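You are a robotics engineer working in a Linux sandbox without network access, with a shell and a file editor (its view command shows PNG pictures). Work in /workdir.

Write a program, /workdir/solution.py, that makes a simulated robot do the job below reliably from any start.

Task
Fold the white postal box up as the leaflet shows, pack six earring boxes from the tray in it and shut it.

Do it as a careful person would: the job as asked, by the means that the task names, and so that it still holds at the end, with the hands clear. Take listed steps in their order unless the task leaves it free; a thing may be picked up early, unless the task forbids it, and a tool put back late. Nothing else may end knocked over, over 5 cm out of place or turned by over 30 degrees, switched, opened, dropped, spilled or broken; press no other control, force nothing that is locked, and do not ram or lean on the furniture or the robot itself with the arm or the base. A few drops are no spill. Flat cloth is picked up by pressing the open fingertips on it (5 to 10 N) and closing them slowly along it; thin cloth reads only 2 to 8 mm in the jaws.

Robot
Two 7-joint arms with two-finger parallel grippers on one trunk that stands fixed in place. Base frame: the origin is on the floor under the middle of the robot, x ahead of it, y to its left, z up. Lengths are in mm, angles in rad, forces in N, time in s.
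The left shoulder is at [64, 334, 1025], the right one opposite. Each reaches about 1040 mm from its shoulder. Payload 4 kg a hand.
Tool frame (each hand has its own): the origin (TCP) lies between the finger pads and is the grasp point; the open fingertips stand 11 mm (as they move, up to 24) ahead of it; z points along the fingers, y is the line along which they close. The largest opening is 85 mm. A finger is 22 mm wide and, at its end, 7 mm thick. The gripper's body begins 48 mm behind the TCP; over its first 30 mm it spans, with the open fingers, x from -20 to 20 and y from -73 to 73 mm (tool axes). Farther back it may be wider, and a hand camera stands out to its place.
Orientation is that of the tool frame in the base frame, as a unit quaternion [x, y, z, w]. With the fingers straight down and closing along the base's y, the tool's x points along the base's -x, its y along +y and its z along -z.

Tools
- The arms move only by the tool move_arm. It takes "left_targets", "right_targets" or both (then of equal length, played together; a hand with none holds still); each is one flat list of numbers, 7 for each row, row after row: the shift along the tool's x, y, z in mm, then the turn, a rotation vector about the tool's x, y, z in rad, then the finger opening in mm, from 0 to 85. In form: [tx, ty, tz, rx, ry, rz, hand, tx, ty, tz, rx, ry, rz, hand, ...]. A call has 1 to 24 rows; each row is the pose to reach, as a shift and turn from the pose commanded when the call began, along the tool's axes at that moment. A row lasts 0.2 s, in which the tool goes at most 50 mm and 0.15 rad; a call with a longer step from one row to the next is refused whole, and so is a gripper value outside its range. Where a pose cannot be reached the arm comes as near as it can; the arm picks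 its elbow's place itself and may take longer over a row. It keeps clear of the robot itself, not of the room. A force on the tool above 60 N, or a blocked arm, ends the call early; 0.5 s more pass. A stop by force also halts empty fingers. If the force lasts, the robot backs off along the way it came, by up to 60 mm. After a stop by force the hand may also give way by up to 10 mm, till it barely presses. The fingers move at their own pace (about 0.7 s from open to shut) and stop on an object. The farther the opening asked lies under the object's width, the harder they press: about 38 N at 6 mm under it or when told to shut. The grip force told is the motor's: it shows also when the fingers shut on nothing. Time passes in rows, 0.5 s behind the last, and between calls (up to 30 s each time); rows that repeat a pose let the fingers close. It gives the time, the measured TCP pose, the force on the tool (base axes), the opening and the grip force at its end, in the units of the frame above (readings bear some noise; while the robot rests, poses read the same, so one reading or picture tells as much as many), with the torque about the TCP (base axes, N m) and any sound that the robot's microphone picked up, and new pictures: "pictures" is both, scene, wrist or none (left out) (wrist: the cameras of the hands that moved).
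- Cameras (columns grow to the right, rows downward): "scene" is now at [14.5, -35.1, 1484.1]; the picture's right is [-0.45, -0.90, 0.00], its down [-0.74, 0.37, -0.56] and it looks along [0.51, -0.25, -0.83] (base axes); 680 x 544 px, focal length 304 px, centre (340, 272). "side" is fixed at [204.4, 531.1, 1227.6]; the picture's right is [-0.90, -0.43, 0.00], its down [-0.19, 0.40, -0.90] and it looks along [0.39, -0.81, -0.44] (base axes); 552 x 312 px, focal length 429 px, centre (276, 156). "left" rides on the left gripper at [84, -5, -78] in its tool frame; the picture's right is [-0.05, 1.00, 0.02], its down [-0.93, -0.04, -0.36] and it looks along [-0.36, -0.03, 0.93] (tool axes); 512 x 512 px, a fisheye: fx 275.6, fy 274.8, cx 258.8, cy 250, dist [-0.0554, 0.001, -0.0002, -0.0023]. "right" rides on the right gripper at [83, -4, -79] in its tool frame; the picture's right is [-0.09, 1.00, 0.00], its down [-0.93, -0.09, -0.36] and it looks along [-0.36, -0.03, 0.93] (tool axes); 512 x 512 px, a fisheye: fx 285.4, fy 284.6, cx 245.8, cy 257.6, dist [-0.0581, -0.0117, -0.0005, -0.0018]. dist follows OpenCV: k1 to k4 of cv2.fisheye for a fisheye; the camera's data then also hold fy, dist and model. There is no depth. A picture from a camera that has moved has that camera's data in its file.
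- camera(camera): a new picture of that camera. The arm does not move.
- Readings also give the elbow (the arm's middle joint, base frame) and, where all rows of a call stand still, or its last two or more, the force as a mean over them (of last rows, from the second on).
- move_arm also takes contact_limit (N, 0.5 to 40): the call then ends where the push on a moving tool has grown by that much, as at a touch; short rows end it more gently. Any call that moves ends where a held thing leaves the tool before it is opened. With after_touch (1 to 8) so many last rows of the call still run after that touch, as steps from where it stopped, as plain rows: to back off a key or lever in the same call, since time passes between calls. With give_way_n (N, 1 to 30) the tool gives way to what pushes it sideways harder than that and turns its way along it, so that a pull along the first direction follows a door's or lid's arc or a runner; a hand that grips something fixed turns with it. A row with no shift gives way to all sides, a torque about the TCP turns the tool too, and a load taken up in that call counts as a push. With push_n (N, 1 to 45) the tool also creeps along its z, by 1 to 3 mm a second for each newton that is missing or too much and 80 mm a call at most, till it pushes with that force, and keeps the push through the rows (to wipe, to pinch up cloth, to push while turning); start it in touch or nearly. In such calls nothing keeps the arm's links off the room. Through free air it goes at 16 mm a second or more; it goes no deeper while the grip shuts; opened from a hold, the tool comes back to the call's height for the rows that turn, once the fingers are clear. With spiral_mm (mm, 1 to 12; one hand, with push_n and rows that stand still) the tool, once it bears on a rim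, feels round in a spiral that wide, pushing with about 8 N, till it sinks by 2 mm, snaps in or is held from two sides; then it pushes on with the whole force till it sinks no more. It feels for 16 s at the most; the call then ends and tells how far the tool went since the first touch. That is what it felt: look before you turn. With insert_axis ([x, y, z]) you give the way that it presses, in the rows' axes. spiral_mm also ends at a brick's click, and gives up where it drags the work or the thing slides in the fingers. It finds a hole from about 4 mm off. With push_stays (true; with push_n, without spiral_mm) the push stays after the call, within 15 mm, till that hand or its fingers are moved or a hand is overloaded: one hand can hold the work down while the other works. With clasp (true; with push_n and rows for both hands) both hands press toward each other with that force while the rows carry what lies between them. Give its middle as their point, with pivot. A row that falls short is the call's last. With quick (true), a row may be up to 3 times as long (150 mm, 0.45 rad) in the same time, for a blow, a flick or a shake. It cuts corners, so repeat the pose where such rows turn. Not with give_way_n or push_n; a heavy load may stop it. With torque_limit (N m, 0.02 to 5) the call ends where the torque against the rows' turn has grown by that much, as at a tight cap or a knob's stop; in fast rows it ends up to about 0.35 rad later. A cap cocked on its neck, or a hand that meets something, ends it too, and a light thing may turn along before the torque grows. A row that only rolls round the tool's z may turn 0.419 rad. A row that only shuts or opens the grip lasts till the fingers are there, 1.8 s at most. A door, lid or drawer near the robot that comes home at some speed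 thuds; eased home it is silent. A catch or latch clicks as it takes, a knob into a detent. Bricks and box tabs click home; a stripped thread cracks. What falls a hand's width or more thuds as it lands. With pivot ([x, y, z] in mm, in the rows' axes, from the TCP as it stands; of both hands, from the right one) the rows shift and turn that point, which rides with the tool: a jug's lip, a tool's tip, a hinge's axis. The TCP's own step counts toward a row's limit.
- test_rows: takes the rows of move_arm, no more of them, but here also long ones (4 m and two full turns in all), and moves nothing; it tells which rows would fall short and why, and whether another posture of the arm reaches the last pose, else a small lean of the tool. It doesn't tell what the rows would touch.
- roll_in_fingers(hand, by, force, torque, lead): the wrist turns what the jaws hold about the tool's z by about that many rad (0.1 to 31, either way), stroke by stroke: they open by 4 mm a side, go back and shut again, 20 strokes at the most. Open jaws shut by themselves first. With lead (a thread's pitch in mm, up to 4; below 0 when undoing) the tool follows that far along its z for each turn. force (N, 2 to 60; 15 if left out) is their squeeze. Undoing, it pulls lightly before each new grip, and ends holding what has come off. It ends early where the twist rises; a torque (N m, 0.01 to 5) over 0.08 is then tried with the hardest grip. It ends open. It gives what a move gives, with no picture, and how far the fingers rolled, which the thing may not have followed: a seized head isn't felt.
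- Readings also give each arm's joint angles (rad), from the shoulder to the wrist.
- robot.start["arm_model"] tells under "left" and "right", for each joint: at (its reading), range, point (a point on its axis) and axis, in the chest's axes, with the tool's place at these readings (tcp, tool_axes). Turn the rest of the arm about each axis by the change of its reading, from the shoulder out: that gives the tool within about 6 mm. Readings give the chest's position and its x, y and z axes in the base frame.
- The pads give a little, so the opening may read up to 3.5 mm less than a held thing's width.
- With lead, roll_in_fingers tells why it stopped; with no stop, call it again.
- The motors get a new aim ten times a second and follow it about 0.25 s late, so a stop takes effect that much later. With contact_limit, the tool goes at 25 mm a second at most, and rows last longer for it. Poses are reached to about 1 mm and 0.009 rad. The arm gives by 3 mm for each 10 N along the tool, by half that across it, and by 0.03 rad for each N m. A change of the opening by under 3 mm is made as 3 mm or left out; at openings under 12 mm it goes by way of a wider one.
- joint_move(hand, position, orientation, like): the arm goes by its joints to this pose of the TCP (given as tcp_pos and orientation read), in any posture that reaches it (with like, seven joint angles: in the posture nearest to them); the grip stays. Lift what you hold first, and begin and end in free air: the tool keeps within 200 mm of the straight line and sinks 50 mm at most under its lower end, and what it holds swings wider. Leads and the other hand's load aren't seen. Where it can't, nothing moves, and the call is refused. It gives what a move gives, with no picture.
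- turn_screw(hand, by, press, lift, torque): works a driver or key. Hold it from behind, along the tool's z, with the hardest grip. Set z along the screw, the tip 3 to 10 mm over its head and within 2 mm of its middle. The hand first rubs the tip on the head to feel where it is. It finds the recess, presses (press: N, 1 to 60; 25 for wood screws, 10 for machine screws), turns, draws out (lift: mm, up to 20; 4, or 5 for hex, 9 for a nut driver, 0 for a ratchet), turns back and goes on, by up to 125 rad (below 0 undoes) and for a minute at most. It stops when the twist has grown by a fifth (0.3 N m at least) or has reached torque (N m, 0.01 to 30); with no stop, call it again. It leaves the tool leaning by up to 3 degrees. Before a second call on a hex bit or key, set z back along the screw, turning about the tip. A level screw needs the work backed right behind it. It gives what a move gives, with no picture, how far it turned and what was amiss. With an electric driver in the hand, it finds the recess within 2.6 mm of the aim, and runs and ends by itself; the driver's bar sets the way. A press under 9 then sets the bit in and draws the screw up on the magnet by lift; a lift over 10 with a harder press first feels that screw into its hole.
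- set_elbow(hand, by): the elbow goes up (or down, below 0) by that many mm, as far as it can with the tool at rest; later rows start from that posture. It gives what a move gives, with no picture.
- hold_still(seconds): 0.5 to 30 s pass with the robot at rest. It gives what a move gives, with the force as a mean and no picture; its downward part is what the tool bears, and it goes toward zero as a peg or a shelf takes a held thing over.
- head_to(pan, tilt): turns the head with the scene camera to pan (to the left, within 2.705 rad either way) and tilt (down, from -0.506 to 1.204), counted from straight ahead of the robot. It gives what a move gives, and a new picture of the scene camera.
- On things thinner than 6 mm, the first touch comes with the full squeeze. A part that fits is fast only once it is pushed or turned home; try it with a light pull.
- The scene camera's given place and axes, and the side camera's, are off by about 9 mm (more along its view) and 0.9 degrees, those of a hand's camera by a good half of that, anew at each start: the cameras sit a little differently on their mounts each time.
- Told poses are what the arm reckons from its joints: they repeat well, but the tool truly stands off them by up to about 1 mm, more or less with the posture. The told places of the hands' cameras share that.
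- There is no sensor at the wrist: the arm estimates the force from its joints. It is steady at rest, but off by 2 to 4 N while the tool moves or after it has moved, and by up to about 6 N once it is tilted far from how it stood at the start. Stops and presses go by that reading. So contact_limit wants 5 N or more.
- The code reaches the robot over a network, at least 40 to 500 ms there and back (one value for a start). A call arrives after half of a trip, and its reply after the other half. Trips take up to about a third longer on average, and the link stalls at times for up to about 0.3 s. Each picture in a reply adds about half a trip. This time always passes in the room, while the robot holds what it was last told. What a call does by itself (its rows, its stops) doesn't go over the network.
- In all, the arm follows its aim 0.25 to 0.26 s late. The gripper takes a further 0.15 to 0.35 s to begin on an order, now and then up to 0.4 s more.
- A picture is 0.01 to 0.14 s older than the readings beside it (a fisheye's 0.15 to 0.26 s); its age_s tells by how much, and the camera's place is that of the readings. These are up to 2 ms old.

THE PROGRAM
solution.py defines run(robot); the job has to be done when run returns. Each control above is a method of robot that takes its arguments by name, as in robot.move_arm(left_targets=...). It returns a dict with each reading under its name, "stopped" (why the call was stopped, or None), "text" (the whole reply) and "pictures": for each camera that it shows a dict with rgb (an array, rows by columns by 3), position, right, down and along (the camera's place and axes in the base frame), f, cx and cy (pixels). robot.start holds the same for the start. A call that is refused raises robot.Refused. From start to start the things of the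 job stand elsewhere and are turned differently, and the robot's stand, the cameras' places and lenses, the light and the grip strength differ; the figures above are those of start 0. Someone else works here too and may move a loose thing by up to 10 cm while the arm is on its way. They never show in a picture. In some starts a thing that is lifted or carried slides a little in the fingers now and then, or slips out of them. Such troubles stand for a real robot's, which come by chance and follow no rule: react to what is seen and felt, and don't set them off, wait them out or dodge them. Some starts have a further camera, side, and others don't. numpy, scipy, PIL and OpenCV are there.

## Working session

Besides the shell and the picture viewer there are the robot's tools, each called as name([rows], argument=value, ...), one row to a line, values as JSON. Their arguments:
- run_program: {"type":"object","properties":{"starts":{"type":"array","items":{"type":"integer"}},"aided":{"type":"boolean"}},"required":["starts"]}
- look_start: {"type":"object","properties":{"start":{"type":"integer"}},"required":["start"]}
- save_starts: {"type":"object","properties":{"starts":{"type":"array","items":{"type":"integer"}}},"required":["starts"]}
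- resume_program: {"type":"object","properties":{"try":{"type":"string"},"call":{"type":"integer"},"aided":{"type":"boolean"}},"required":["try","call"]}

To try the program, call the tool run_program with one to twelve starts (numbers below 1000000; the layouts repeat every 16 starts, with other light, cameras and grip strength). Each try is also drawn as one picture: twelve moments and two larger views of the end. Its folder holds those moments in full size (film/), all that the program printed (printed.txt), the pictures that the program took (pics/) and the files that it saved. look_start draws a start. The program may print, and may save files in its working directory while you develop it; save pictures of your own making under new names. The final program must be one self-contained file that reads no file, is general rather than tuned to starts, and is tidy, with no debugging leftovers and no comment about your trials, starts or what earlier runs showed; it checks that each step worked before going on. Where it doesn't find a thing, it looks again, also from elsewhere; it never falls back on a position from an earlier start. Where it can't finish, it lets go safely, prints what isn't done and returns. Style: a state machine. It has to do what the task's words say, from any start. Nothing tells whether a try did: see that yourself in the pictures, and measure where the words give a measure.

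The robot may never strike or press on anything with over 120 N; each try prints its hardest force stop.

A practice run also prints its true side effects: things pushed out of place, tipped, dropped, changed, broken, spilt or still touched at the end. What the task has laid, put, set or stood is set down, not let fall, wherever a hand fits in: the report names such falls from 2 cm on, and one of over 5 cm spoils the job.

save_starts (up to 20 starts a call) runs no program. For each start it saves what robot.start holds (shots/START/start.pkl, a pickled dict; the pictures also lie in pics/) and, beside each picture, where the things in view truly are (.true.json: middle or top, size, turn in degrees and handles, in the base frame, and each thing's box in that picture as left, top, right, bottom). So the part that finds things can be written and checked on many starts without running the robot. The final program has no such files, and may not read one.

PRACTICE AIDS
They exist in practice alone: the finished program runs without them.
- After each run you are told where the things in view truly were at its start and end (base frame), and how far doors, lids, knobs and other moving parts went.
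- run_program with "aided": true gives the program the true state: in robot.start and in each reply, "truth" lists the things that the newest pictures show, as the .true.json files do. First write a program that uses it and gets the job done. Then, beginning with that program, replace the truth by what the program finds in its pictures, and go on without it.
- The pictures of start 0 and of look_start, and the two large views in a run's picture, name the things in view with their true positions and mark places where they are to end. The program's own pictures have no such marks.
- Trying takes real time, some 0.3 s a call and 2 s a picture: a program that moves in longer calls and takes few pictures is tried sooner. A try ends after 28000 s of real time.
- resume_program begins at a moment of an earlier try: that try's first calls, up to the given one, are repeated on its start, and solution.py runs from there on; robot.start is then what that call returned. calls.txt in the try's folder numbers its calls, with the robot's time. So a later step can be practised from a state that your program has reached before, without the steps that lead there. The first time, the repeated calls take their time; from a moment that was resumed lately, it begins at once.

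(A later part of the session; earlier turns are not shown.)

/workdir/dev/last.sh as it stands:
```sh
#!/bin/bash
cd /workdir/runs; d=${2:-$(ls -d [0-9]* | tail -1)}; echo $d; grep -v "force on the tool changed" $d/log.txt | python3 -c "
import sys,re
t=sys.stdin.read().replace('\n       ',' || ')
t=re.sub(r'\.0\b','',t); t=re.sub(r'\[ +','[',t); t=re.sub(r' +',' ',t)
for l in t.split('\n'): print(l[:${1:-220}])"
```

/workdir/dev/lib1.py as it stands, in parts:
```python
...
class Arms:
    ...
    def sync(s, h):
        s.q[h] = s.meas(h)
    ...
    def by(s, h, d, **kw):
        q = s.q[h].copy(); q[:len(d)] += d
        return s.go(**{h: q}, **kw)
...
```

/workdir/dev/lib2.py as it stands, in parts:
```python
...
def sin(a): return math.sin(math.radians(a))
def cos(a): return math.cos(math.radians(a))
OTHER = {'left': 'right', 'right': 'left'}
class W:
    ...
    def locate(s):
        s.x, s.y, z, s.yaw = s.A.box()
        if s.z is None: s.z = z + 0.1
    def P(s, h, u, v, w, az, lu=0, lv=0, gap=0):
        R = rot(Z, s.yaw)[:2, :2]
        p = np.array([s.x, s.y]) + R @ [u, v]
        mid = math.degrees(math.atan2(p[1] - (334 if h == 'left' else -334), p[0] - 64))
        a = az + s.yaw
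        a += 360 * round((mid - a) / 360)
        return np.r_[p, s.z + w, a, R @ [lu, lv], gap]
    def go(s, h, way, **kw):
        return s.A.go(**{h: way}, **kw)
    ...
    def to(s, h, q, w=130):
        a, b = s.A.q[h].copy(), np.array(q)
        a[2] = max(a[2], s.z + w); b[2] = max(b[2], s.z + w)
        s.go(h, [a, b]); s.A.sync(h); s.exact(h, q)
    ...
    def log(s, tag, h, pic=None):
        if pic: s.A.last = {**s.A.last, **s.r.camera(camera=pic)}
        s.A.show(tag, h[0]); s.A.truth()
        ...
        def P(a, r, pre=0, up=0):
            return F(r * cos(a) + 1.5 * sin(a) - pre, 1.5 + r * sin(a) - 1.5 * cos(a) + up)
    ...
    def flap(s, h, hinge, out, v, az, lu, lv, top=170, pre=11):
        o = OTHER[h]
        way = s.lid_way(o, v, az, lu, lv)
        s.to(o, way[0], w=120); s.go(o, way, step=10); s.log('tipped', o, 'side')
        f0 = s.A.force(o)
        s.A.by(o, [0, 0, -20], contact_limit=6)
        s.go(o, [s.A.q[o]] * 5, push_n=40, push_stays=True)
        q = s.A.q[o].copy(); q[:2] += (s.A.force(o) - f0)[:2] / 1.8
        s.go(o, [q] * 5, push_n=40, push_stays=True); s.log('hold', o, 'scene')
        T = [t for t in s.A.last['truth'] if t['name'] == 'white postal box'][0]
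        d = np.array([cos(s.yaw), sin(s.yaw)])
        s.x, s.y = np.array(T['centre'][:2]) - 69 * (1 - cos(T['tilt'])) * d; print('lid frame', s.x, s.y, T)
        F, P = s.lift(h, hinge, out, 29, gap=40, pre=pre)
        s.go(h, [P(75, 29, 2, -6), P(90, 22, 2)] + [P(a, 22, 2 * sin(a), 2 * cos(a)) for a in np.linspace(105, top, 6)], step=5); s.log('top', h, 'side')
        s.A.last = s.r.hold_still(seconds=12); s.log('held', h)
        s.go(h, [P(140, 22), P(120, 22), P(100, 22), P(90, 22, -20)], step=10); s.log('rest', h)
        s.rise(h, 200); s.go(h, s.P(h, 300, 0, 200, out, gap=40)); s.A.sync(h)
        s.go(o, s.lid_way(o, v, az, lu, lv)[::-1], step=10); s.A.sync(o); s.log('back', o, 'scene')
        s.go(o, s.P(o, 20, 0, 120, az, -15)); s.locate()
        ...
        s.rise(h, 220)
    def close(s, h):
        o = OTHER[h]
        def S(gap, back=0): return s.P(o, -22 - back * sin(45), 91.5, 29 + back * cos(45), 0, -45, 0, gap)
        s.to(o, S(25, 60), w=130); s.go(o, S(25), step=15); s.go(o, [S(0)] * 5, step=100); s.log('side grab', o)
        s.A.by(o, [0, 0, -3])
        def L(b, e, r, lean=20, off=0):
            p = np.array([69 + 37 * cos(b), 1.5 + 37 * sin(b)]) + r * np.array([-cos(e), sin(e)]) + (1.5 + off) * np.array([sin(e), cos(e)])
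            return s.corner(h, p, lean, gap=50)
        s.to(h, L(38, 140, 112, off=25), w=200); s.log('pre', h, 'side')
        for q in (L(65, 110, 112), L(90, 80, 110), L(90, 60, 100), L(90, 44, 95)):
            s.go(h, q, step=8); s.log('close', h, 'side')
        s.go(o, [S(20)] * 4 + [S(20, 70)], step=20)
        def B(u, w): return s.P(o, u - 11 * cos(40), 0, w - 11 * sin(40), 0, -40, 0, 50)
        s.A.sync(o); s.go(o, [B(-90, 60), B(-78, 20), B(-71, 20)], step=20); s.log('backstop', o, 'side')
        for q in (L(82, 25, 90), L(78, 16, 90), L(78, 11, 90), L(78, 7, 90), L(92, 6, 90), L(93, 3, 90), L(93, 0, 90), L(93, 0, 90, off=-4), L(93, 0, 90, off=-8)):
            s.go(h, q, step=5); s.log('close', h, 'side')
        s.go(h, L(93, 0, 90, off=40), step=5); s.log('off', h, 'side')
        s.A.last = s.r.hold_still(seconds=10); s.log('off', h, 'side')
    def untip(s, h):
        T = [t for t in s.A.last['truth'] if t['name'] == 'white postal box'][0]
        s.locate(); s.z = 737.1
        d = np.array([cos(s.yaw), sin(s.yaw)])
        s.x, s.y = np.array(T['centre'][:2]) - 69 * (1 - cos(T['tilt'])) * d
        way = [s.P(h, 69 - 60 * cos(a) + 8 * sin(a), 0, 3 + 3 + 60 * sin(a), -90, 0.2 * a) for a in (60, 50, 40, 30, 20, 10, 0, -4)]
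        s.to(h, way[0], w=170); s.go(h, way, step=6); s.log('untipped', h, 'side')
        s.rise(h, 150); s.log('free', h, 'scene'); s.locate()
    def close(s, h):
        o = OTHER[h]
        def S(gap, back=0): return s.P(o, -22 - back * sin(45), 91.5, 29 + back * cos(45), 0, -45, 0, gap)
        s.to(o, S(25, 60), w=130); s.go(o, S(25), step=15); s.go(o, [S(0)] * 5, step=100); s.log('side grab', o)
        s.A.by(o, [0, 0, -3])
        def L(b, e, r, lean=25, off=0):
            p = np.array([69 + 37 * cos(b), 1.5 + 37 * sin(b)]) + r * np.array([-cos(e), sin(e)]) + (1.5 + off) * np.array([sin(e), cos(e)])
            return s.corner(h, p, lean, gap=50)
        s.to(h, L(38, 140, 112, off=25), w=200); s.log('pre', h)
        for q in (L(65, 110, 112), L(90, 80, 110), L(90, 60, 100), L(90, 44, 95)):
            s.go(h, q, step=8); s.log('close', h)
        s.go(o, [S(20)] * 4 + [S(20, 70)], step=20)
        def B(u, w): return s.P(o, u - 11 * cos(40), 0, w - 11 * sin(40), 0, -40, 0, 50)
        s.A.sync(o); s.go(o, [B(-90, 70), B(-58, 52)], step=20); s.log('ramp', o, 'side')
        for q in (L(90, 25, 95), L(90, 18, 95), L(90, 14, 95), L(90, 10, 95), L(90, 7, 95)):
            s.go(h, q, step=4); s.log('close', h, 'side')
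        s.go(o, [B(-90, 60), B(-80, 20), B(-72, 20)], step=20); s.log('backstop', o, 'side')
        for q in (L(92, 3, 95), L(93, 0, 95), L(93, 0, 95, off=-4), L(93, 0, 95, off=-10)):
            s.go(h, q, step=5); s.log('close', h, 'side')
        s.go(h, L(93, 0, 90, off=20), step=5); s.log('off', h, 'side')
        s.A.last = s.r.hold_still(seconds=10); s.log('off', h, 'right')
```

View /tmp/m.png

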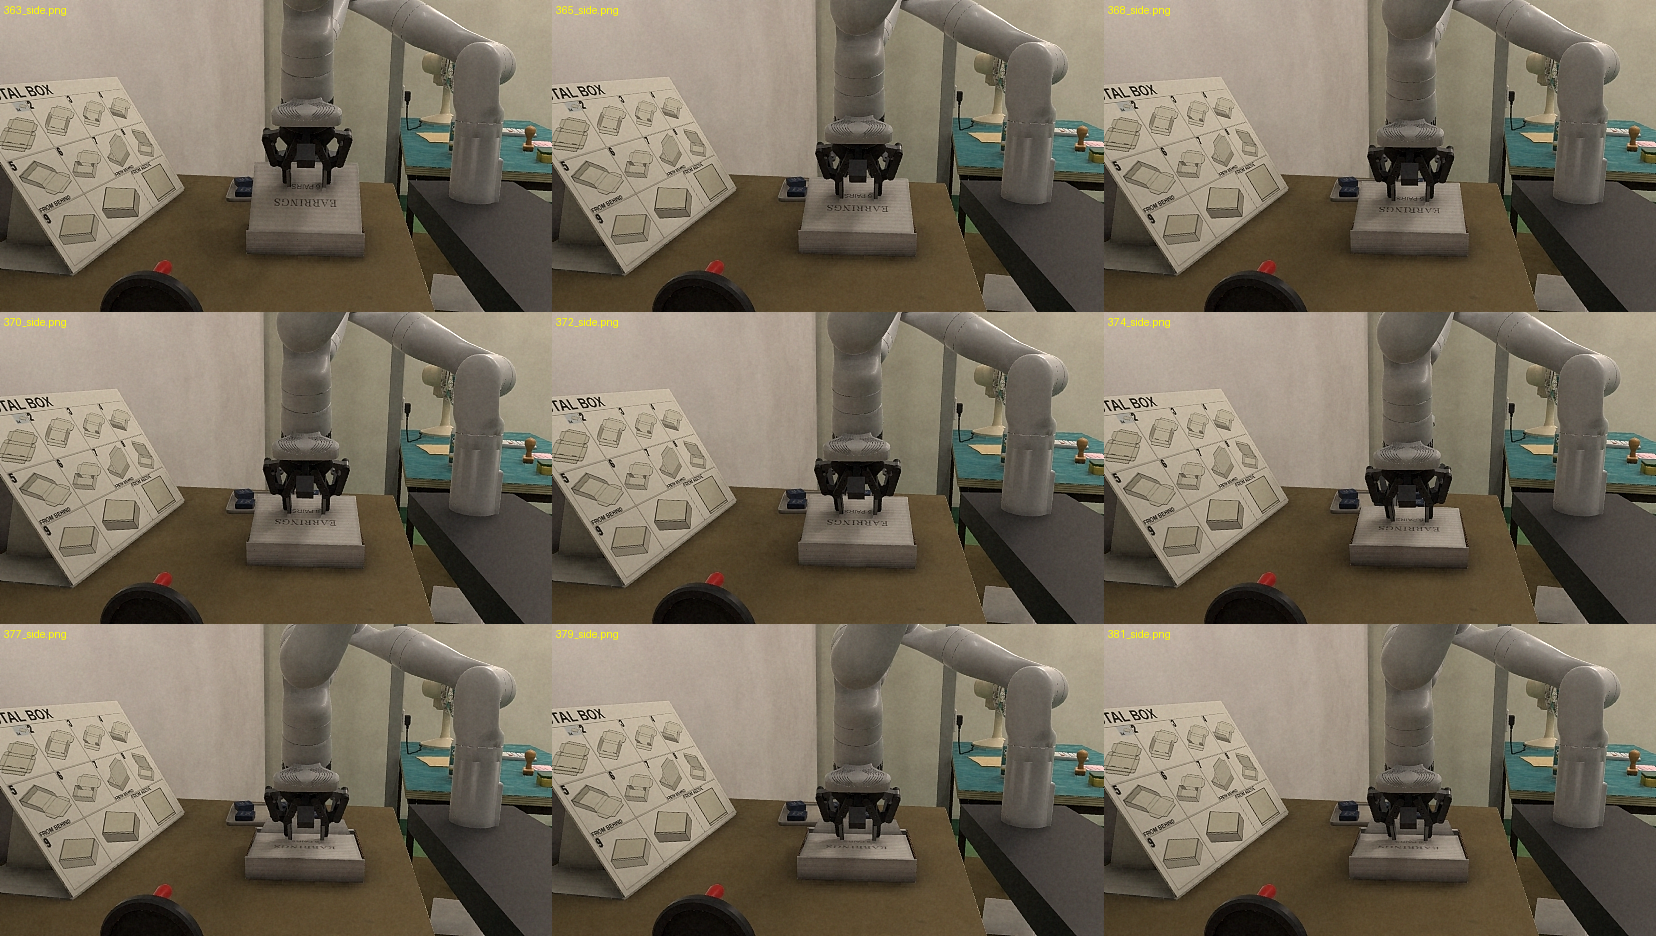

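```bash
cd /workdir/dev && grep -n " 650\.\| 651\." ../runs/035_start1/calls.txt; python3 - <<'EOF'
t=open('lib2.py').read()
a=t.rindex("        s.A.sync(o); s.go(o, [B(-90, 70), B(-58, 52)]")
b=t.rindex("        s.go(o, [B(-90, 60), B(-80, 20), B(-72, 20)]")
t=t[:a]+'''        s.A.sync(o); s.go(o, [B(-100, 70), B(-85, 57)], step=20)
        s.go(h, [L(90, 30, 95), L(90, 17, 95)], step=5); s.log('close', h)
        s.go(o, B(-56, 57), step=4); s.log('push', o, 'right')
        for q in (L(90, 14, 95), L(90, 10, 95)):
            s.go(h, q, step=4); s.log('close', h, 'right')
'''+t[b:]
open('lib2.py','w').write(t)
EOF
cat > e7.py <<'EOF'
def run(robot):
    w = W(robot); A = w.A
    w.locate(); w.z = 737.1
    w.close('left')
EOF
cat lib1.py lib2.py e7.py > ../solution.py
```

```text
292:292 650.6 s move_arm
293:293 650.9 s camera
```

resume_program(try="035_start1", call=293, aided=true)

```text
start 1: the program ran to its end; ended at 712 s after 37 calls; force stops 0; side effects: post box lid is still touched; picture: runs/036_start1/film.png
truly, at the start (base frame, mm): white postal box middle [412.0, -138.0, 739.0], turned -90.0 degrees; earring box middle [409.0, -324.0, 749.0], turned -1.0 degrees; white postal box inside top [414.0, -138.0, 740.0], turned -90.0 degrees; earring box middle [477.0, -338.0, 749.0], turned 33.0 degrees; earring box middle [410.0, -404.0, 749.0], turned 84.0 degrees; earring box middle [473.0, -401.0, 749.0], turned -71.0 degrees; earring box middle [570.0, -402.0, 749.0], turned -66.0 degrees; earring box middle [556.0, -318.0, 749.0], turned 87.0 degrees; white postal box left side middle [412.0, -28.0, 739.0], turned to 0.0 degrees (shut 90.0, open 0.0); white postal box left front ear middle [323.0, -29.0, 739.0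], turned to 0.0 degrees (shut 90.0, open 0.0); white postal box left back ear middle [499.0, -28.0, 739.0], turned to 0.0 degrees (shut 90.0, open 0.0); white postal box front wall middle [325.0, -139.0, 739.0], turned to -0.0 degrees (shut 90.0, open 0.0); white postal box wall top middle [303.0, -139.0, 739.0], turned to -0.0 degrees (shut 90.0, open 0.0); white postal box inner wall middle [281.0, -139.0, 739.0], turned to 0.0 degrees (shut 90.0, open 0.0); white postal box back wall middle [500.0, -138.0, 739.0], turned to -0.0 degrees (shut 90.0, open 0.0); white postal box left lid wing middle [585.0, -37.0, 739.0], turned to 0.0 degrees (shut 90.0, open 0.0)
truly, at the end (base frame, mm): white postal box middle [424.0, -103.0, 739.0], turned -1.0 degrees; earring box middle [409.0, -324.0, 749.0], turned -1.0 degrees; white postal box inside top [424.0, -102.0, 740.0], turned -1.0 degrees; earring box middle [477.0, -338.0, 749.0], turned 33.0 degrees; earring box middle [410.0, -404.0, 749.0], turned 84.0 degrees; earring box middle [473.0, -401.0, 749.0], turned -71.0 degrees; earring box middle [570.0, -402.0, 749.0], turned -66.0 degrees; earring box middle [556.0, -318.0, 749.0], turned 87.0 degrees; white postal box front wall middle [423.0, -173.0, 757.0], turned to 89.2 degrees (shut 90.0, open 0.0); white postal box wall top middle [423.0, -169.0, 776.0], turned to 90.6 degrees (shut 90.0, open 0.0); white postal box lid middle [424.0, -94.0, 785.0], turned to 86.9 degrees (shut 90.0, open 0.0); white postal box inner wall middle [423.0, -166.0, 758.0], turned to 88.3 degrees (shut 90.0, open 0.0); white postal box lid flap middle [423.0, -160.0, 780.0], turned to 87.7 degrees (shut 90.0, open 0.0); white postal box left front ear middle [354.0, -168.0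, 757.0], turned to 89.5 degrees (shut 90.0, open 0.0); white postal box back wall middle [425.0, -33.0, 757.0], turned to 84.8 degrees (shut 90.0, open 0.0); white postal box left lid wing middle [340.0, -97.0, 772.0], turned to 103.0 degrees (shut 90.0, open 0.0)
truly, parts that move: white postal box left side turns from 90 (shut) to 0 (open) degrees: 0 at the start, 0 to 91.7 on the way, 90 at the end; white postal box left front ear turns from 90 (shut) to 0 (open) degrees: 0 at the start, 0 to 89.5 on the way, 89.5 at the end; white postal box left back ear turns from 90 (shut) to 0 (open) degrees: 0 at the start, 0 to 96.3 on the way, 96.3 at the end; white postal box front wall turns from 90 (shut) to 0 (open) degrees: -0 at the start, -0 to 89.2 on the way, 89.2 at the end; white postal box wall top turns from 90 (shut) to 0 (open) degrees: -0 at the start, -0 to 90.6 on the way, 90.6 at the end; white postal box inner wall turns from 90 (shut) to 0 (open) degrees: 0 at the start, 0 to 88.3 on the way, 88.3 at the end; white postal box back wall turns from 90 (shut) to 0 (open) degrees: -0 at the start, -0 to 91 on the way, 84.8 at the end; white postal box left lid wing turns from 90 (shut) to 0 (open) degrees: 0 at the start, 0 to 103.1 on the way, 103 at the end
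```

```bash
cd /workdir/dev && ./last.sh 220
```

```text
036_start1
[5] side grab t=661.4 | r [331.4 -121.6 765.9] e=[0.2 0.8 -0.2] f=[1.9 1.4 0.1] g=3.2 || [423, -101, 740] 89 1 bw=40.6 fw=89.2 iw=88.3 lbe=96.3 lfe=89.5 ls=91.1 lf=87.3 wt=90.6 
[8] pre t=665.4 | l [427. 109.1 808.5] e=[0.3 0.2 0.1] f=[2.1 0.7 -0.8] g=50.4 || [423, -101, 740] 89 1 fw=89.2 iw=88.3 lbe=96.3 lfe=89.5 ls=91.1 l=2.9 lf=87.3 wt=90.6 
[9] close t=668.7 | l [426.2 32. 872.5] e=[0.9 -0.3 0.3] f=[1.4 -0.2 -2.3] g=50.4 || [423, -101, 740] 89 1 fw=89.2 iw=88.3 lfe=89.5 ls=91.1 l=6.3 lf=87.3 rlw=102.2 wt=90.6 
[10] close t=671.5 | l [424.7 -40.3 879.6] e=[0.6 0.4 0.1] f=[2. 2.1 -1. ] g=50.4 || [424, -101, 740] 89 1 fw=89.2 iw=88.3 lfe=89.5 llw=103.1 ls=90.9 l=10 lf=87.3 wt=90.6 
[11] close t=673.4 | l [424.2 -71.8 858.4] e=[0.7 -0.1 0.1] f=[1.2 1. -0.7] g=50.8 || [424, -102, 739] 89 0 iw=88.3 lfe=89.5 llw=103.1 ls=90.1 l=28.7 lf=87.3 rlw=102.2 wt=90.6 
[12] close t=674.9 | l [424.3 -90.2 839.2] e=[1.1 0.1 1.2] f=[1.3 0.3 1.8] g=50.8 || [424, -102, 739] 89 0 iw=88.3 lfe=89.5 llw=103.1 ls=90 l=44.2 lf=87.3 rlw=102.2 wt=90.6 
[15] close t=682.1 | l [424.1 -113.6 801.2] e=[1.3 -0.2 1.1] f=[2.7 -0.2 1. ] g=50.8 || [424, -104, 739] 89 0 fw=89.2 iw=88.3 lfe=89.5 llw=103 l=73.2 lf=87.3 rlw=102.2 wt=90.6 
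[16] push t=684.5 | r [422.2 -166.8 787.2] e=[0.3 -0.4 0.1] f=[2. -0.9 -0.6] g=50.4 || [424, -104, 739] 89 0 fw=89.2 iw=88.3 lfe=89.5 llw=103 l=73.3 lf=109.4 rlw=102.2 wt=90.6 
[17] close t=686 | l [423.9 -114. 798.7] e=[1.1 0.9 3.3] f=[0.1 2.2 5.5] g=50.8 || [424, -104, 739] 89 0 bw=90.8 fw=89.2 iw=88.3 lfe=89.5 llw=103 l=75.1 lf=114.1 wt=90.6 
[18] close t=688.1 | l [425.9 -115.1 793.8] e=[3.1 1.2 4.9] f=[0.3 4.4 10.8] g=58 || [424, -104, 739] 89 0 bw=89.9 fw=89.2 iw=88.3 lfe=89.5 l=79.5 lf=115.4 rlw=102.2 wt=90.6 
 note: ['stopped in row 3 (left hand): the held thing left the tool; the commanded pose is now the measured one']
[20] backstop t=691.2 | r [421.4 -182.5 750.1] e=[-0.2 -0.1 0.1] f=[2.8 0.2 -0.3] g=50.4 || [424, -103, 739] 89 0 bw=90.6 fw=89.2 iw=88.3 lfe=89.5 llw=103 l=83.2 lf=94.6 wt=90.6 
[21] close t=692.9 | l [424.2 -119.7 778.3] e=[1.5 -0.6 0.9] f=[0.8 0.1 -0.2] g=50.4 || [424, -103, 739] 89 0 bw=90.8 fw=89.2 iw=88.3 lfe=89.5 l=92 lf=88.4 rlw=102.2 wt=90.6 
[22] close t=694.4 | l [424.2 -120. 777.9] e=[1.5 -0. 5.5] f=[-1. 2.1 7.6] g=50.8 || [424, -103, 739] 89 0 bw=90.9 fw=89.2 iw=88.3 lfe=89.5 l=92.1 lf=88.3 rlw=102.2 wt=90.6 
[23] close t=695.7 | l [424.6 -120.1 777.6] e=[1.9 -0.2 9.2] f=[-2.4 3.6 14. ] g=51.7 || [424, -103, 739] 89 0 bw=90.9 fw=89.2 iw=88.3 lfe=89.5 l=92 lf=88.4 rlw=102.2 wt=90.6 
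[24] close t=697.2 | l [424.9 -120. 777.2] e=[2.2 -0. 14.8] f=[-3.1 4.8 22. ] g=52.4 || [424, -103, 739] 89 0 bw=91 fw=89.2 iw=88.3 lfe=89.5 l=92 lf=88.5 rlw=102.2 wt=90.6 
 note: ['stopped in row 7 (left hand): the held thing left the tool; the commanded pose is now the measured one']
[26] off t=700.4 | l [423.2 -115.1 792.6] e=[0.4 -0.1 0.2] f=[0.9 0.3 -0.6] g=50.4 || [424, -103, 739] 89 0 bw=84.8 fw=89.2 iw=88.3 lfe=89.5 llw=103 l=87 lf=87.7 wt=90.6 
[26] off t=711.5 | l [423.2 -115.2 792.6] e=[0.4 -0.2 0.2] f=[0.8 0.5 -0.7] g=50.4 || [424, -103, 739] 89 0 bw=84.8 fw=89.2 iw=88.3 lfe=89.5 llw=103 l=86.9 lf=87.7 wt=90.6 
```

```bash
cd /workdir/dev && python3 - <<'EOF'
t=open('lib2.py').read()
t=t.replace("""for a in np.linspace(105, top, 6)], step=5); s.log('top', h, 'side')""","""for a in np.linspace(min(105, top), top, 6)], step=5); s.log('top', h, 'side')""")
t=t.replace("""s.go(h, [P(140, 22), P(120, 22), P(100, 22), P(90, 22, -20)], step=10)""","""s.go(h, [P(min(a, top), 22) for a in (140, 120, 100)] + [P(90, 22, -30)], step=10)""")
t+='''
    def close(s, h):
        o = OTHER[h]
        def S(gap, back=0): return s.P(o, -22 - back * sin(45), 91.5, 29 + back * cos(45), 0, -45, 0, gap)
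        s.to(o, S(25, 60), w=130); s.go(o, S(25), step=15); s.go(o, [S(0)] * 5, step=100); s.log('side grab', o)
        s.A.by(o, [0, 0, -3])
        def on(b, e, r, off=0): return np.array([69 + 37 * cos(b), 1.5 + 37 * sin(b)]) + r * np.array([-cos(e), sin(e)]) + (1.5 + off) * np.array([sin(e), cos(e)])
        def L(b, e, r, lean, gap=20, off=0):
            p = on(b, e, r, off) + (gap / 2 + 7) * np.array([cos(lean), -sin(lean)])
            return s.P(h, p[0], 0, p[1], -90, lean, 0, gap)
        def Q(e, r=65, off=0, rear=(72, 14)):
            i, o = on(90, e, r, off), np.array(rear, float)
            m = (o + i) / 2
            return s.P(h, m[0], 0, m[1], -90, math.degrees(math.atan2(i[1] - o[1], o[0] - i[0])), 0, min(85, np.linalg.norm(i - o)))
        s.to(h, L(38, 140, 112, 35, off=25), w=200); s.log('pre', h, 'side')
        for q in (L(65, 110, 112, 35), L(90, 80, 110, 40), L(90, 60, 95, 45), L(90, 44, 75, 45), L(90, 38, 60, 45), Q(36, 60, rear=(78, 20))):
            s.go(h, q, step=8); s.log('close', h, 'side')
        s.go(o, [S(20)] * 4 + [S(20, 70)], step=20)
        def B(u, w, lean=15): return s.P(o, u - 11 * cos(lean), 0, w - 11 * sin(lean), 180, -lean, 0, 50)
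        s.A.sync(o); s.go(o, [B(-130, 90), B(-100, 60)], step=20)
        s.go(h, [Q(28), Q(20), Q(20)], step=3); s.log('close', h, 'right')
        for q in (B(-80, 60), B(-72, 55), B(-65, 50), B(-59, 45)):
            s.go(o, q, step=4); s.log('push', o, 'right')
        for q in (Q(15), Q(12), Q(9)):
            s.go(h, q, step=2); s.log('close', h, 'right')
        s.go(o, [B(-85, 50), B(-80, 20), B(-72, 20)], step=10); s.log('backstop', o, 'side')
        for q in (Q(3), Q(0), Q(0, off=-4, rear=(70, 25))):
            s.go(h, q, step=3); s.log('close', h, 'side')
        s.go(h, Q(0, off=30, rear=(80, 60)), step=5); s.log('off', h, 'side')
        s.A.last = s.r.hold_still(seconds=30); s.log('off', h, 'right')
'''
open('lib2.py','w').write(t)
EOF
cat > e7.py <<'EOF'
def run(robot):
    w = W(robot); A = w.A
    w.locate(); w.z = 737.1; w.y = -101
    w.flap('left', (235, 0), 0, 0, -90, -25, 0, pre=13, top=92)
    w.untip('right')
    w.close('left')
EOF
cat lib1.py lib2.py e7.py > ../solution.py
```

```text
(no output)
```

resume_program(try="032_start1", call=261, aided=true)

```text
start 1: the program ran to its end; ended at 753 s after 84 calls; force stops 0; side effects: post box lid is still touched; picture: runs/037_start1/film.png
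truly, at the start (base frame, mm): white postal box middle [412.0, -138.0, 739.0], turned -90.0 degrees; earring box middle [409.0, -324.0, 749.0], turned -1.0 degrees; white postal box inside top [414.0, -138.0, 740.0], turned -90.0 degrees; earring box middle [477.0, -338.0, 749.0], turned 33.0 degrees; earring box middle [410.0, -404.0, 749.0], turned 84.0 degrees; earring box middle [473.0, -401.0, 749.0], turned -71.0 degrees; earring box middle [570.0, -402.0, 749.0], turned -66.0 degrees; earring box middle [556.0, -318.0, 749.0], turned 87.0 degrees; white postal box left side middle [412.0, -28.0, 739.0], turned to 0.0 degrees (shut 90.0, open 0.0); white postal box left front ear middle [323.0, -29.0, 739.0], turned to 0.0 degrees (shut 90.0, open 0.0); white postal box left back ear middle [499.0, -28.0, 739.0], turned to 0.0 degrees (shut 90.0, open 0.0); white postal box front wall middle [325.0, -139.0, 739.0], turned to -0.0 degrees (shut 90.0, open 0.0); white postal box wall top middle [303.0, -139.0, 739.0], turned to -0.0 degrees (shut 90.0, open 0.0); white postal box inner wall middle [281.0, -139.0, 739.0], turned to 0.0 degrees (shut 90.0, open 0.0); white postal box back wall middle [500.0, -138.0, 739.0], turned to -0.0 degrees (shut 90.0, open 0.0); white postal box left lid wing middle [585.0, -37.0, 739.0], turned to 0.0 degrees (shut 90.0, open 0.0)
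truly, at the end (base frame, mm): white postal box middle [425.0, -100.0, 739.0], turned -1.0 degrees; earring box middle [409.0, -324.0, 749.0], turned -1.0 degrees; white postal box inside top [425.0, -98.0, 740.0], turned -1.0 degrees; earring box middle [477.0, -338.0, 749.0], turned 33.0 degrees; earring box middle [410.0, -404.0, 749.0], turned 84.0 degrees; earring box middle [473.0, -401.0, 749.0], turned -71.0 degrees; earring box middle [570.0, -402.0, 749.0], turned -66.0 degrees; earring box middle [556.0, -318.0, 749.0], turned 87.0 degrees; white postal box wall top middle [424.0, -166.0, 776.0], turned to 90.6 degrees (shut 90.0, open 0.0); white postal box front wall middle [424.0, -169.0, 757.0], turned to 89.2 degrees (shut 90.0, open 0.0); white postal box inner wall middle [424.0, -162.0, 758.0], turned to 88.3 degrees (shut 90.0, open 0.0); white postal box lid middle [425.0, -85.0, 799.0], turned to 76.5 degrees (shut 90.0, open 0.0); white postal box lid flap middle [424.0, -158.0, 825.0], turned to 13.8 degrees (shut 90.0, open 0.0); white postal box back wall middle [426.0, -28.0, 757.0], turned to 81.5 degrees (shut 90.0, open 0.0); white postal box left front ear middle [355.0, -165.0, 757.0], turned to 89.4 degrees (shut 90.0, open 0.0); white postal box left back ear middle [355.0, -33.0, 757.0], turned to 88.7 degrees (shut 90.0, open 0.0)
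truly, parts that move: white postal box left side turns from 90 (shut) to 0 (open) degrees: 0 at the start, 0 to 91.7 on the way, 89.5 at the end; white postal box left front ear turns from 90 (shut) to 0 (open) degrees: 0 at the start, 0 to 89.5 on the way, 89.4 at the end; white postal box left back ear turns from 90 (shut) to 0 (open) degrees: 0 at the start, 0 to 96.3 on the way, 88.7 at the end; white postal box front wall turns from 90 (shut) to 0 (open) degrees: -0 at the start, -0 to 89.2 on the way, 89.2 at the end; white postal box wall top turns from 90 (shut) to 0 (open) degrees: -0 at the start, -0 to 90.6 on the way, 90.6 at the end; white postal box inner wall turns from 90 (shut) to 0 (open) degrees: 0 at the start, 0 to 88.3 on the way, 88.3 at the end; white postal box back wall turns from 90 (shut) to 0 (open) degrees: -0 at the start, -0 to 91 on the way, 81.5 at the end; white postal box left lid wing turns from 90 (shut) to 0 (open) degrees: 0 at the start, 0 to 103.1 on the way, 103 at the end
```

```bash
cd /workdir/dev && ./last.sh 220
```

```text
037_start1
[4] tipped t=588.1 | r [425.6 52. 748.9] e=[-0.1 -0.7 -0.1] f=[2.9 0.1 0.5] g=0 || [423, -85, 782] 89 39 bw=39.2 lbe=96.3 llw=103.1 ls=91.7 l=1.8 lf=1.4 rbe=93.1 rlw=102.3 
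[7] hold t=593.4 | r [427.3 55.2 739.7] e=[0. 0. 0.] f=[-0.8 -6.8 40.7] g=0 || [423, -83, 785] 89 41 bw=39.2 lbe=96.3 llw=103.1 l=1.8 lf=1.4 rbe=93.1 rlw=102.3 rs=91.8 
lid frame 422.7046173410224 -99.92246119921614 {'name': 'white postal box', 'centre': [423, -83, 785], 'size': [183, 138, 3], 'yaw': -1, 'tilt': 41, 'foot_top_z': [739, 832]}
[12] edge t=606.5 | l [428.4 173.1 737.3] e=[1. 3. 2.2] f=[1.5 6.7 5. ] g=40.9 || [424, -83, 785] 89 41 bw=39.2 lbe=96.3 llw=103.1 l=1.8 lf=1 rbe=93.1 rlw=102.3 rs=91.8 
[13] first t=610.4 | l [427. 177. 743.] e=[-0.5 -0.1 0.9] f=[0.5 -1.2 -1.4] g=40.9 || [424, -83, 785] 89 41 bw=39.2 lbe=96.3 llw=103.1 l=1.8 lf=1.3 rbe=93.1 rlw=102.3 rs=91.8 
[14] lift t=614.1 | l [426.9 160.6 761.5] e=[-0.2 5.3 2. ] f=[0.5 9.5 4.1] g=40.9 || [424, -83, 785] 89 41 bw=39.2 lbe=96.3 llw=103.1 l=1.8 lf=57.2 rbe=93.1 rlw=102.3 rs=91.8 
[15] top t=616.7 | l [426.7 144.7 761.3] e=[-0.3 1.8 0.7] f=[1.6 4.5 2.8] g=40.9 || [424, -83, 785] 89 41 bw=39.2 lbe=96.3 llw=103.1 l=1.8 lf=92.1 rbe=93.1 rlw=102.3 rs=91.8 
[15] held t=629.8 | l [426.7 144.2 761.3] e=[-0.2 1.4 0.7] f=[1.6 3.7 2.8] g=40.9 || [424, -83, 785] 89 41 bw=39.2 lbe=96.3 llw=103.1 l=1.8 lf=93.1 rbe=93 rlw=102.3 rs=91.8 
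[16] rest t=631.9 | l [427.1 174.7 761.6] e=[-0.4 -0.9 1. ] f=[1.6 -1.5 -0.3] g=40.9 || [424, -83, 785] 89 41 bw=39.2 lbe=96.3 llw=103.1 l=1.8 lf=54.2 rbe=93 rlw=102.3 rs=91.8 
[19] back t=638.9 | r [419.6 -4.2 802.5] e=[0. 0. 0.] f=[0.1 -0.7 -0.3] g=0 || [424, -85, 782] 89 39 bw=39.1 fw=89.2 iw=88.3 lbe=96.3 ls=91.7 rbe=93 rs=91.8 wt=90.6 
[24] untipped t=650.5 | r [424.2 -90.8 739.8] e=[0.3 1. 0.9] f=[1.5 0. 0.9] g=0 || [423, -102, 739] 89 0 bw=40.6 fw=89.2 iw=88.3 lbe=96.3 ls=91.6 rbe=93 rs=91.8 wt=90.6 
[25] free t=652.5 | r [423.6 -90.7 887.9] e=[0. 0. 0.] f=[1.5 0.2 0.8] g=0 || [423, -102, 739] 89 0 bw=40.6 fw=89.2 iw=88.3 llw=103.1 l=2.9 lf=54.1 rlw=102.2 wt=90.6 
[30] side grab t=663.2 | r [332.2 -122.4 766.5] e=[1.1 -0. 0.4] f=[2. 2.3 0.8] g=2.9 || [424, -101, 740] 89 1 bw=40.5 fw=89.2 iw=88.3 lbe=96.3 lfe=89.5 ls=90.8 lf=54.1 wt=90.6 
[33] pre t=669.8 | l [426.8 113.5 803. ] e=[0. 0.6 -0.3] f=[2.3 -0.2 -0.3] g=19.6 || [424, -101, 740] 89 1 fw=89.2 iw=88.3 lbe=96.3 lfe=89.5 ls=90.8 l=2.9 lf=54.1 wt=90.6 
[34] close t=673.5 | l [425.6 36.2 867.1] e=[0.2 -0. -0. ] f=[2. 0.7 -1.3] g=19.6 || [424, -101, 740] 89 1 fw=89.2 iw=88.3 lbe=96.3 lfe=89.5 ls=90.8 l=6.6 lf=54.1 wt=90.6 
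[35] close t=676.6 | l [424.1 -37.5 872.9] e=[-0.1 0.1 -0.3] f=[1.2 0.8 -0.9] g=19.6 || [424, -102, 741] 89 1 fw=89.2 iw=88.3 lfe=89.5 llw=103.1 ls=90.7 l=10.1 lf=54.1 wt=90.6 
[36] close t=679 | l [423.5 -65.9 846.7] e=[-0.1 1.3 0.1] f=[1.3 1.4 0.3] g=19.6 || [425, -102, 739] 89 0 iw=88.3 lfe=89.5 llw=103.1 ls=89.8 l=27.8 lf=54.1 rlw=102.2 wt=90.6 
[37] close t=680.9 | l [423. -72.8 817.5] e=[-0.5 1.1 0.8] f=[1.6 0.4 1.8] g=20 || [425, -102, 739] 89 0 bw=91 lfe=89.5 llw=103 ls=89.6 l=43.5 lf=54.1 rlw=102.2 wt=90.6 
[38] close t=682.6 | l [424.1 -67.3 803.8] e=[0.5 0. 2.1] f=[2.7 0. 3.5] g=20.9 || [425, -102, 739] 89 0 bw=91 lbe=96.3 lfe=89.5 llw=103 ls=89.6 l=49.6 rlw=102.2 wt=90.6 
[39] close t=684.7 | l [423.9 -52.4 785.5] e=[0. -0. 0.9] f=[2. 1.2 1.3] g=79.9 || [425, -102, 739] 89 0 bw=90.9 lbe=96.3 lfe=89.4 llw=103 ls=89.5 l=51.3 rbe=95.7 wt=90.6 
[43] close t=697 | l [424.1 -61.4 775.8] e=[0.4 0.3 0.6] f=[3.9 1.4 2.1] g=80.5 || [425, -109, 739] 89 0 bw=90.9 fw=89.2 iw=88.3 lbe=96.3 l=64.6 lf=54.1 rbe=95.6 wt=90.6 
[44] push t=699.2 | r [421.7 -192.3 793.4] e=[0.2 0.3 -0.8] f=[0.1 0.8 -0.3] g=50.4 || [425, -109, 739] 89 0 bw=90.9 fw=89.2 iw=88.3 lbe=96.3 l=64.8 lf=54.1 rbe=95.6 wt=90.6 
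[45] push t=701 | r [421.6 -185.4 788.3] e=[0. -0.8 -0.9] f=[0. -1.5 -0.6] g=50.4 || [425, -109, 739] 89 0 bw=90.5 fw=89.2 iw=88.3 lbe=96.3 l=64.4 lf=63.5 rbe=93.6 wt=90.6 
[46] push t=702.9 | r [422.1 -178.2 783.3] e=[0.4 -0.6 -0.9] f=[-0.8 -1.2 -0.2] g=50.4 || [425, -109, 739] 89 0 bw=90.1 fw=89.2 iw=88.3 lbe=96.3 l=64.4 lf=80.5 rbe=93.6 wt=90.6 
[47] push t=704.5 | r [422.1 -173. 778.4] e=[0.4 -1.4 -0.8] f=[0.9 -1.2 0.6] g=50.4 || [425, -109, 739] 89 0 bw=88 fw=89.2 iw=88.3 lbe=96.3 l=67.3 lf=91 rbe=93.6 wt=90.6 
[48] close t=706.1 | l [424.3 -62.8 778.2] e=[0.6 -0.1 5.7] f=[1.2 2.3 6.5] g=80.5 || [425, -109, 739] 89 0 bw=81.8 fw=89.2 iw=88.3 lbe=95.9 lfe=89.4 l=74.7 lf=82.1 wt=90.6 
[49] close t=708.1 | l [424.4 -65.4 778.5] e=[0.7 -2.3 7.6] f=[-0.6 1. 10.1] g=80.8 || [425, -109, 739] 89 0 bw=81 fw=89.2 iw=88.3 lbe=89 lfe=89.4 l=75.6 lf=80.5 wt=90.6 
[50] close t=709.6 | l [424.4 -66.8 778.5] e=[0.7 -3.3 9.3] f=[-0.2 -1.4 12.2] g=81.2 || [425, -109, 739] 89 0 bw=80.9 fw=89.2 iw=88.3 lbe=88.7 lfe=89.4 l=75.9 lf=79.9 wt=90.6 
[51] backstop t=712.3 | r [421.7 -186.4 753.2] e=[0.1 -1.8 -1.1] f=[1.1 -3.4 0.5] g=50.4 || [425, -105, 739] 89 0 bw=89.7 fw=89.2 iw=88.3 lbe=89.5 lfe=89.5 l=78.4 lf=55 wt=90.6 
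[52] close t=714.1 | l [424.4 -64.5 771. ] e=[0.8 -0.5 5.2] f=[2.3 0.9 4.6] g=76.3 || [425, -105, 739] 89 0 bw=84.4 fw=89.2 iw=88.3 lbe=89 lfe=89.5 l=85.8 lf=44.4 wt=90.6 
[53] close t=716.1 | l [424.3 -66.4 771. ] e=[0.6 -2.4 6.9] f=[1.2 -1.2 8.2] g=76.3 || [425, -104, 741] 89 2 bw=84.8 fw=89.2 iw=88.3 lbe=89 lfe=89.4 l=88 lf=40.1 wt=90.6 
[54] close t=718 | l [425. -61.8 770.3] e=[1.3 3.2 2.7] f=[0.7 6.4 6.1] g=69.1 || [426, -100, 739] 89 0 bw=85.8 fw=89.1 iw=88.3 lbe=89.1 lfe=89.4 l=93.1 lf=-4.5 wt=90.6 
[55] off t=721.3 | l [423.7 -59.9 802.8] e=[-0. 0.1 0.7] f=[2.1 -0.3 -1.1] g=77.6 || [425, -100, 739] 89 0 bw=81.5 fw=89.2 iw=88.3 lbe=88.7 lfe=89.4 l=76.5 lf=13.8 wt=90.6 
[55] off t=752.4 | l [423.6 -59.7 802.7] e=[-0.1 0.3 0.6] f=[2.1 0.1 -1.3] g=77.6 || [425, -100, 739] 89 0 bw=81.5 fw=89.2 iw=88.3 lbe=88.7 lfe=89.4 l=76.5 lf=13.8 wt=90.6 
```

```bash
cd /workdir/dev && grep -n " 652\." ../runs/037_start1/calls.txt; python3 - <<'EOF'
t=open('lib2.py').read()
a=t.rindex("        for q in (L(65, 110, 112, 35)")
t=t[:a]+'''        for q in (L(65, 110, 112, 35), L(90, 80, 110, 40), L(90, 60, 95, 45), L(90, 48, 80, 45), Q(40, 68, rear=(74, 24))):
            s.go(h, q, step=8); s.log('close', h)
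        s.go(o, [S(20)] * 4 + [S(20, 70)], step=20)
        def B(u, w, lean=25): return s.P(o, u - 11 * cos(lean), 0, w - 11 * sin(lean), 0, -lean, 0, 50)
        s.A.sync(o); s.go(o, [B(-130, 90), B(-100, 60)], step=20)
        s.go(h, [Q(28, 66), Q(17), Q(17)], step=3); s.log('close', h, 'right')
        s.locate()
        for q in (B(-80, 62), B(-72, 57), B(-65, 52), B(-58, 48)):
            s.go(o, q, step=4); s.log('push', o, 'right')
        for q in (Q(13), Q(9), Q(5), Q(0)):
            s.go(h, q, step=2); s.log('close', h, 'right')
        s.go(o, [B(-85, 55)], step=5); s.log('away', o, 'right')
        for q in (Q(0), Q(0, off=-5)):
            s.go(h, q, step=3); s.log('close', h, 'side')
        s.go(h, Q(0, off=30, rear=(80, 60)), step=5); s.log('off', h, 'side')
        for i in range(2):
            s.A.last = s.r.hold_still(seconds=20); s.log('off', h, 'right')
'''
t=t.replace("def Q(e, r=65, off=0, rear=(72, 14))","def Q(e, r=65, off=0, rear=(73, 20))")
open('lib2.py','w').write(t)
EOF
cat > e7.py <<'EOF'
def run(robot):
    w = W(robot); A = w.A
    w.locate(); w.z = 737.1
    w.close('left')
EOF
cat lib1.py lib2.py e7.py > ../solution.py
```

```text
292:292 652.5 s move_arm
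293:293 652.7 s camera
```

resume_program(try="037_start1", call=293, aided=true)

```text
start 1: the program ran to its end; ended at 757 s after 46 calls; force stops 0; side effects: post box lid is still touched; picture: runs/038_start1/film.png
truly, at the start (base frame, mm): white postal box middle [412.0, -138.0, 739.0], turned -90.0 degrees; earring box middle [409.0, -324.0, 749.0], turned -1.0 degrees; white postal box inside top [414.0, -138.0, 740.0], turned -90.0 degrees; earring box middle [477.0, -338.0, 749.0], turned 33.0 degrees; earring box middle [410.0, -404.0, 749.0], turned 84.0 degrees; earring box middle [473.0, -401.0, 749.0], turned -71.0 degrees; earring box middle [570.0, -402.0, 749.0], turned -66.0 degrees; earring box middle [556.0, -318.0, 749.0], turned 87.0 degrees; white postal box left side middle [412.0, -28.0, 739.0], turned to 0.0 degrees (shut 90.0, open 0.0); white postal box left front ear middle [323.0, -29.0, 739.0], turned to 0.0 degrees (shut 90.0, open 0.0); white postal box left back ear middle [499.0, -28.0, 739.0], turned to 0.0 degrees (shut 90.0, open 0.0); white postal box front wall middle [325.0, -139.0, 739.0], turned to -0.0 degrees (shut 90.0, open 0.0); white postal box wall top middle [303.0, -139.0, 739.0], turned to -0.0 degrees (shut 90.0, open 0.0); white postal box inner wall middle [281.0, -139.0, 739.0], turned to 0.0 degrees (shut 90.0, open 0.0); white postal box back wall middle [500.0, -138.0, 739.0], turned to -0.0 degrees (shut 90.0, open 0.0); white postal box left lid wing middle [585.0, -37.0, 739.0], turned to 0.0 degrees (shut 90.0, open 0.0)
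truly, at the end (base frame, mm): white postal box middle [424.0, -106.0, 739.0], turned -2.0 degrees; earring box middle [409.0, -324.0, 749.0], turned -1.0 degrees; white postal box inside top [424.0, -104.0, 740.0], turned -2.0 degrees; earring box middle [477.0, -338.0, 749.0], turned 33.0 degrees; earring box middle [410.0, -404.0, 749.0], turned 84.0 degrees; earring box middle [473.0, -401.0, 749.0], turned -71.0 degrees; earring box middle [570.0, -402.0, 749.0], turned -66.0 degrees; earring box middle [556.0, -318.0, 749.0], turned 87.0 degrees; white postal box lid middle [425.0, -92.0, 801.0], turned to 72.0 degrees (shut 90.0, open 0.0); white postal box lid flap middle [422.0, -164.0, 820.0], turned to 45.0 degrees (shut 90.0, open 0.0); white postal box wall top middle [422.0, -172.0, 776.0], turned to 90.6 degrees (shut 90.0, open 0.0); white postal box front wall middle [422.0, -175.0, 757.0], turned to 89.2 degrees (shut 90.0, open 0.0); white postal box inner wall middle [422.0, -168.0, 758.0], turned to 88.3 degrees (shut 90.0, open 0.0); white postal box back wall middle [427.0, -35.0, 757.0], turned to 85.0 degrees (shut 90.0, open 0.0); white postal box left front ear middle [354.0, -169.0, 757.0], turned to 89.5 degrees (shut 90.0, open 0.0); white postal box right back ear middle [496.0, -42.0, 756.0], turned to 90.0 degrees (shut 90.0, open 0.0)
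truly, parts that move: white postal box left side turns from 90 (shut) to 0 (open) degrees: 0 at the start, 0 to 91.7 on the way, 90.2 at the end; white postal box left front ear turns from 90 (shut) to 0 (open) degrees: 0 at the start, 0 to 89.5 on the way, 89.5 at the end; white postal box left back ear turns from 90 (shut) to 0 (open) degrees: 0 at the start, 0 to 96.8 on the way, 90.1 at the end; white postal box front wall turns from 90 (shut) to 0 (open) degrees: -0 at the start, -0 to 89.2 on the way, 89.2 at the end; white postal box wall top turns from 90 (shut) to 0 (open) degrees: -0 at the start, -0 to 90.6 on the way, 90.6 at the end; white postal box inner wall turns from 90 (shut) to 0 (open) degrees: 0 at the start, 0 to 88.3 on the way, 88.3 at the end; white postal box back wall turns from 90 (shut) to 0 (open) degrees: -0 at the start, -0 to 91 on the way, 85 at the end; white postal box left lid wing turns from 90 (shut) to 0 (open) degrees: 0 at the start, 0 to 103.1 on the way, 103 at the end
```

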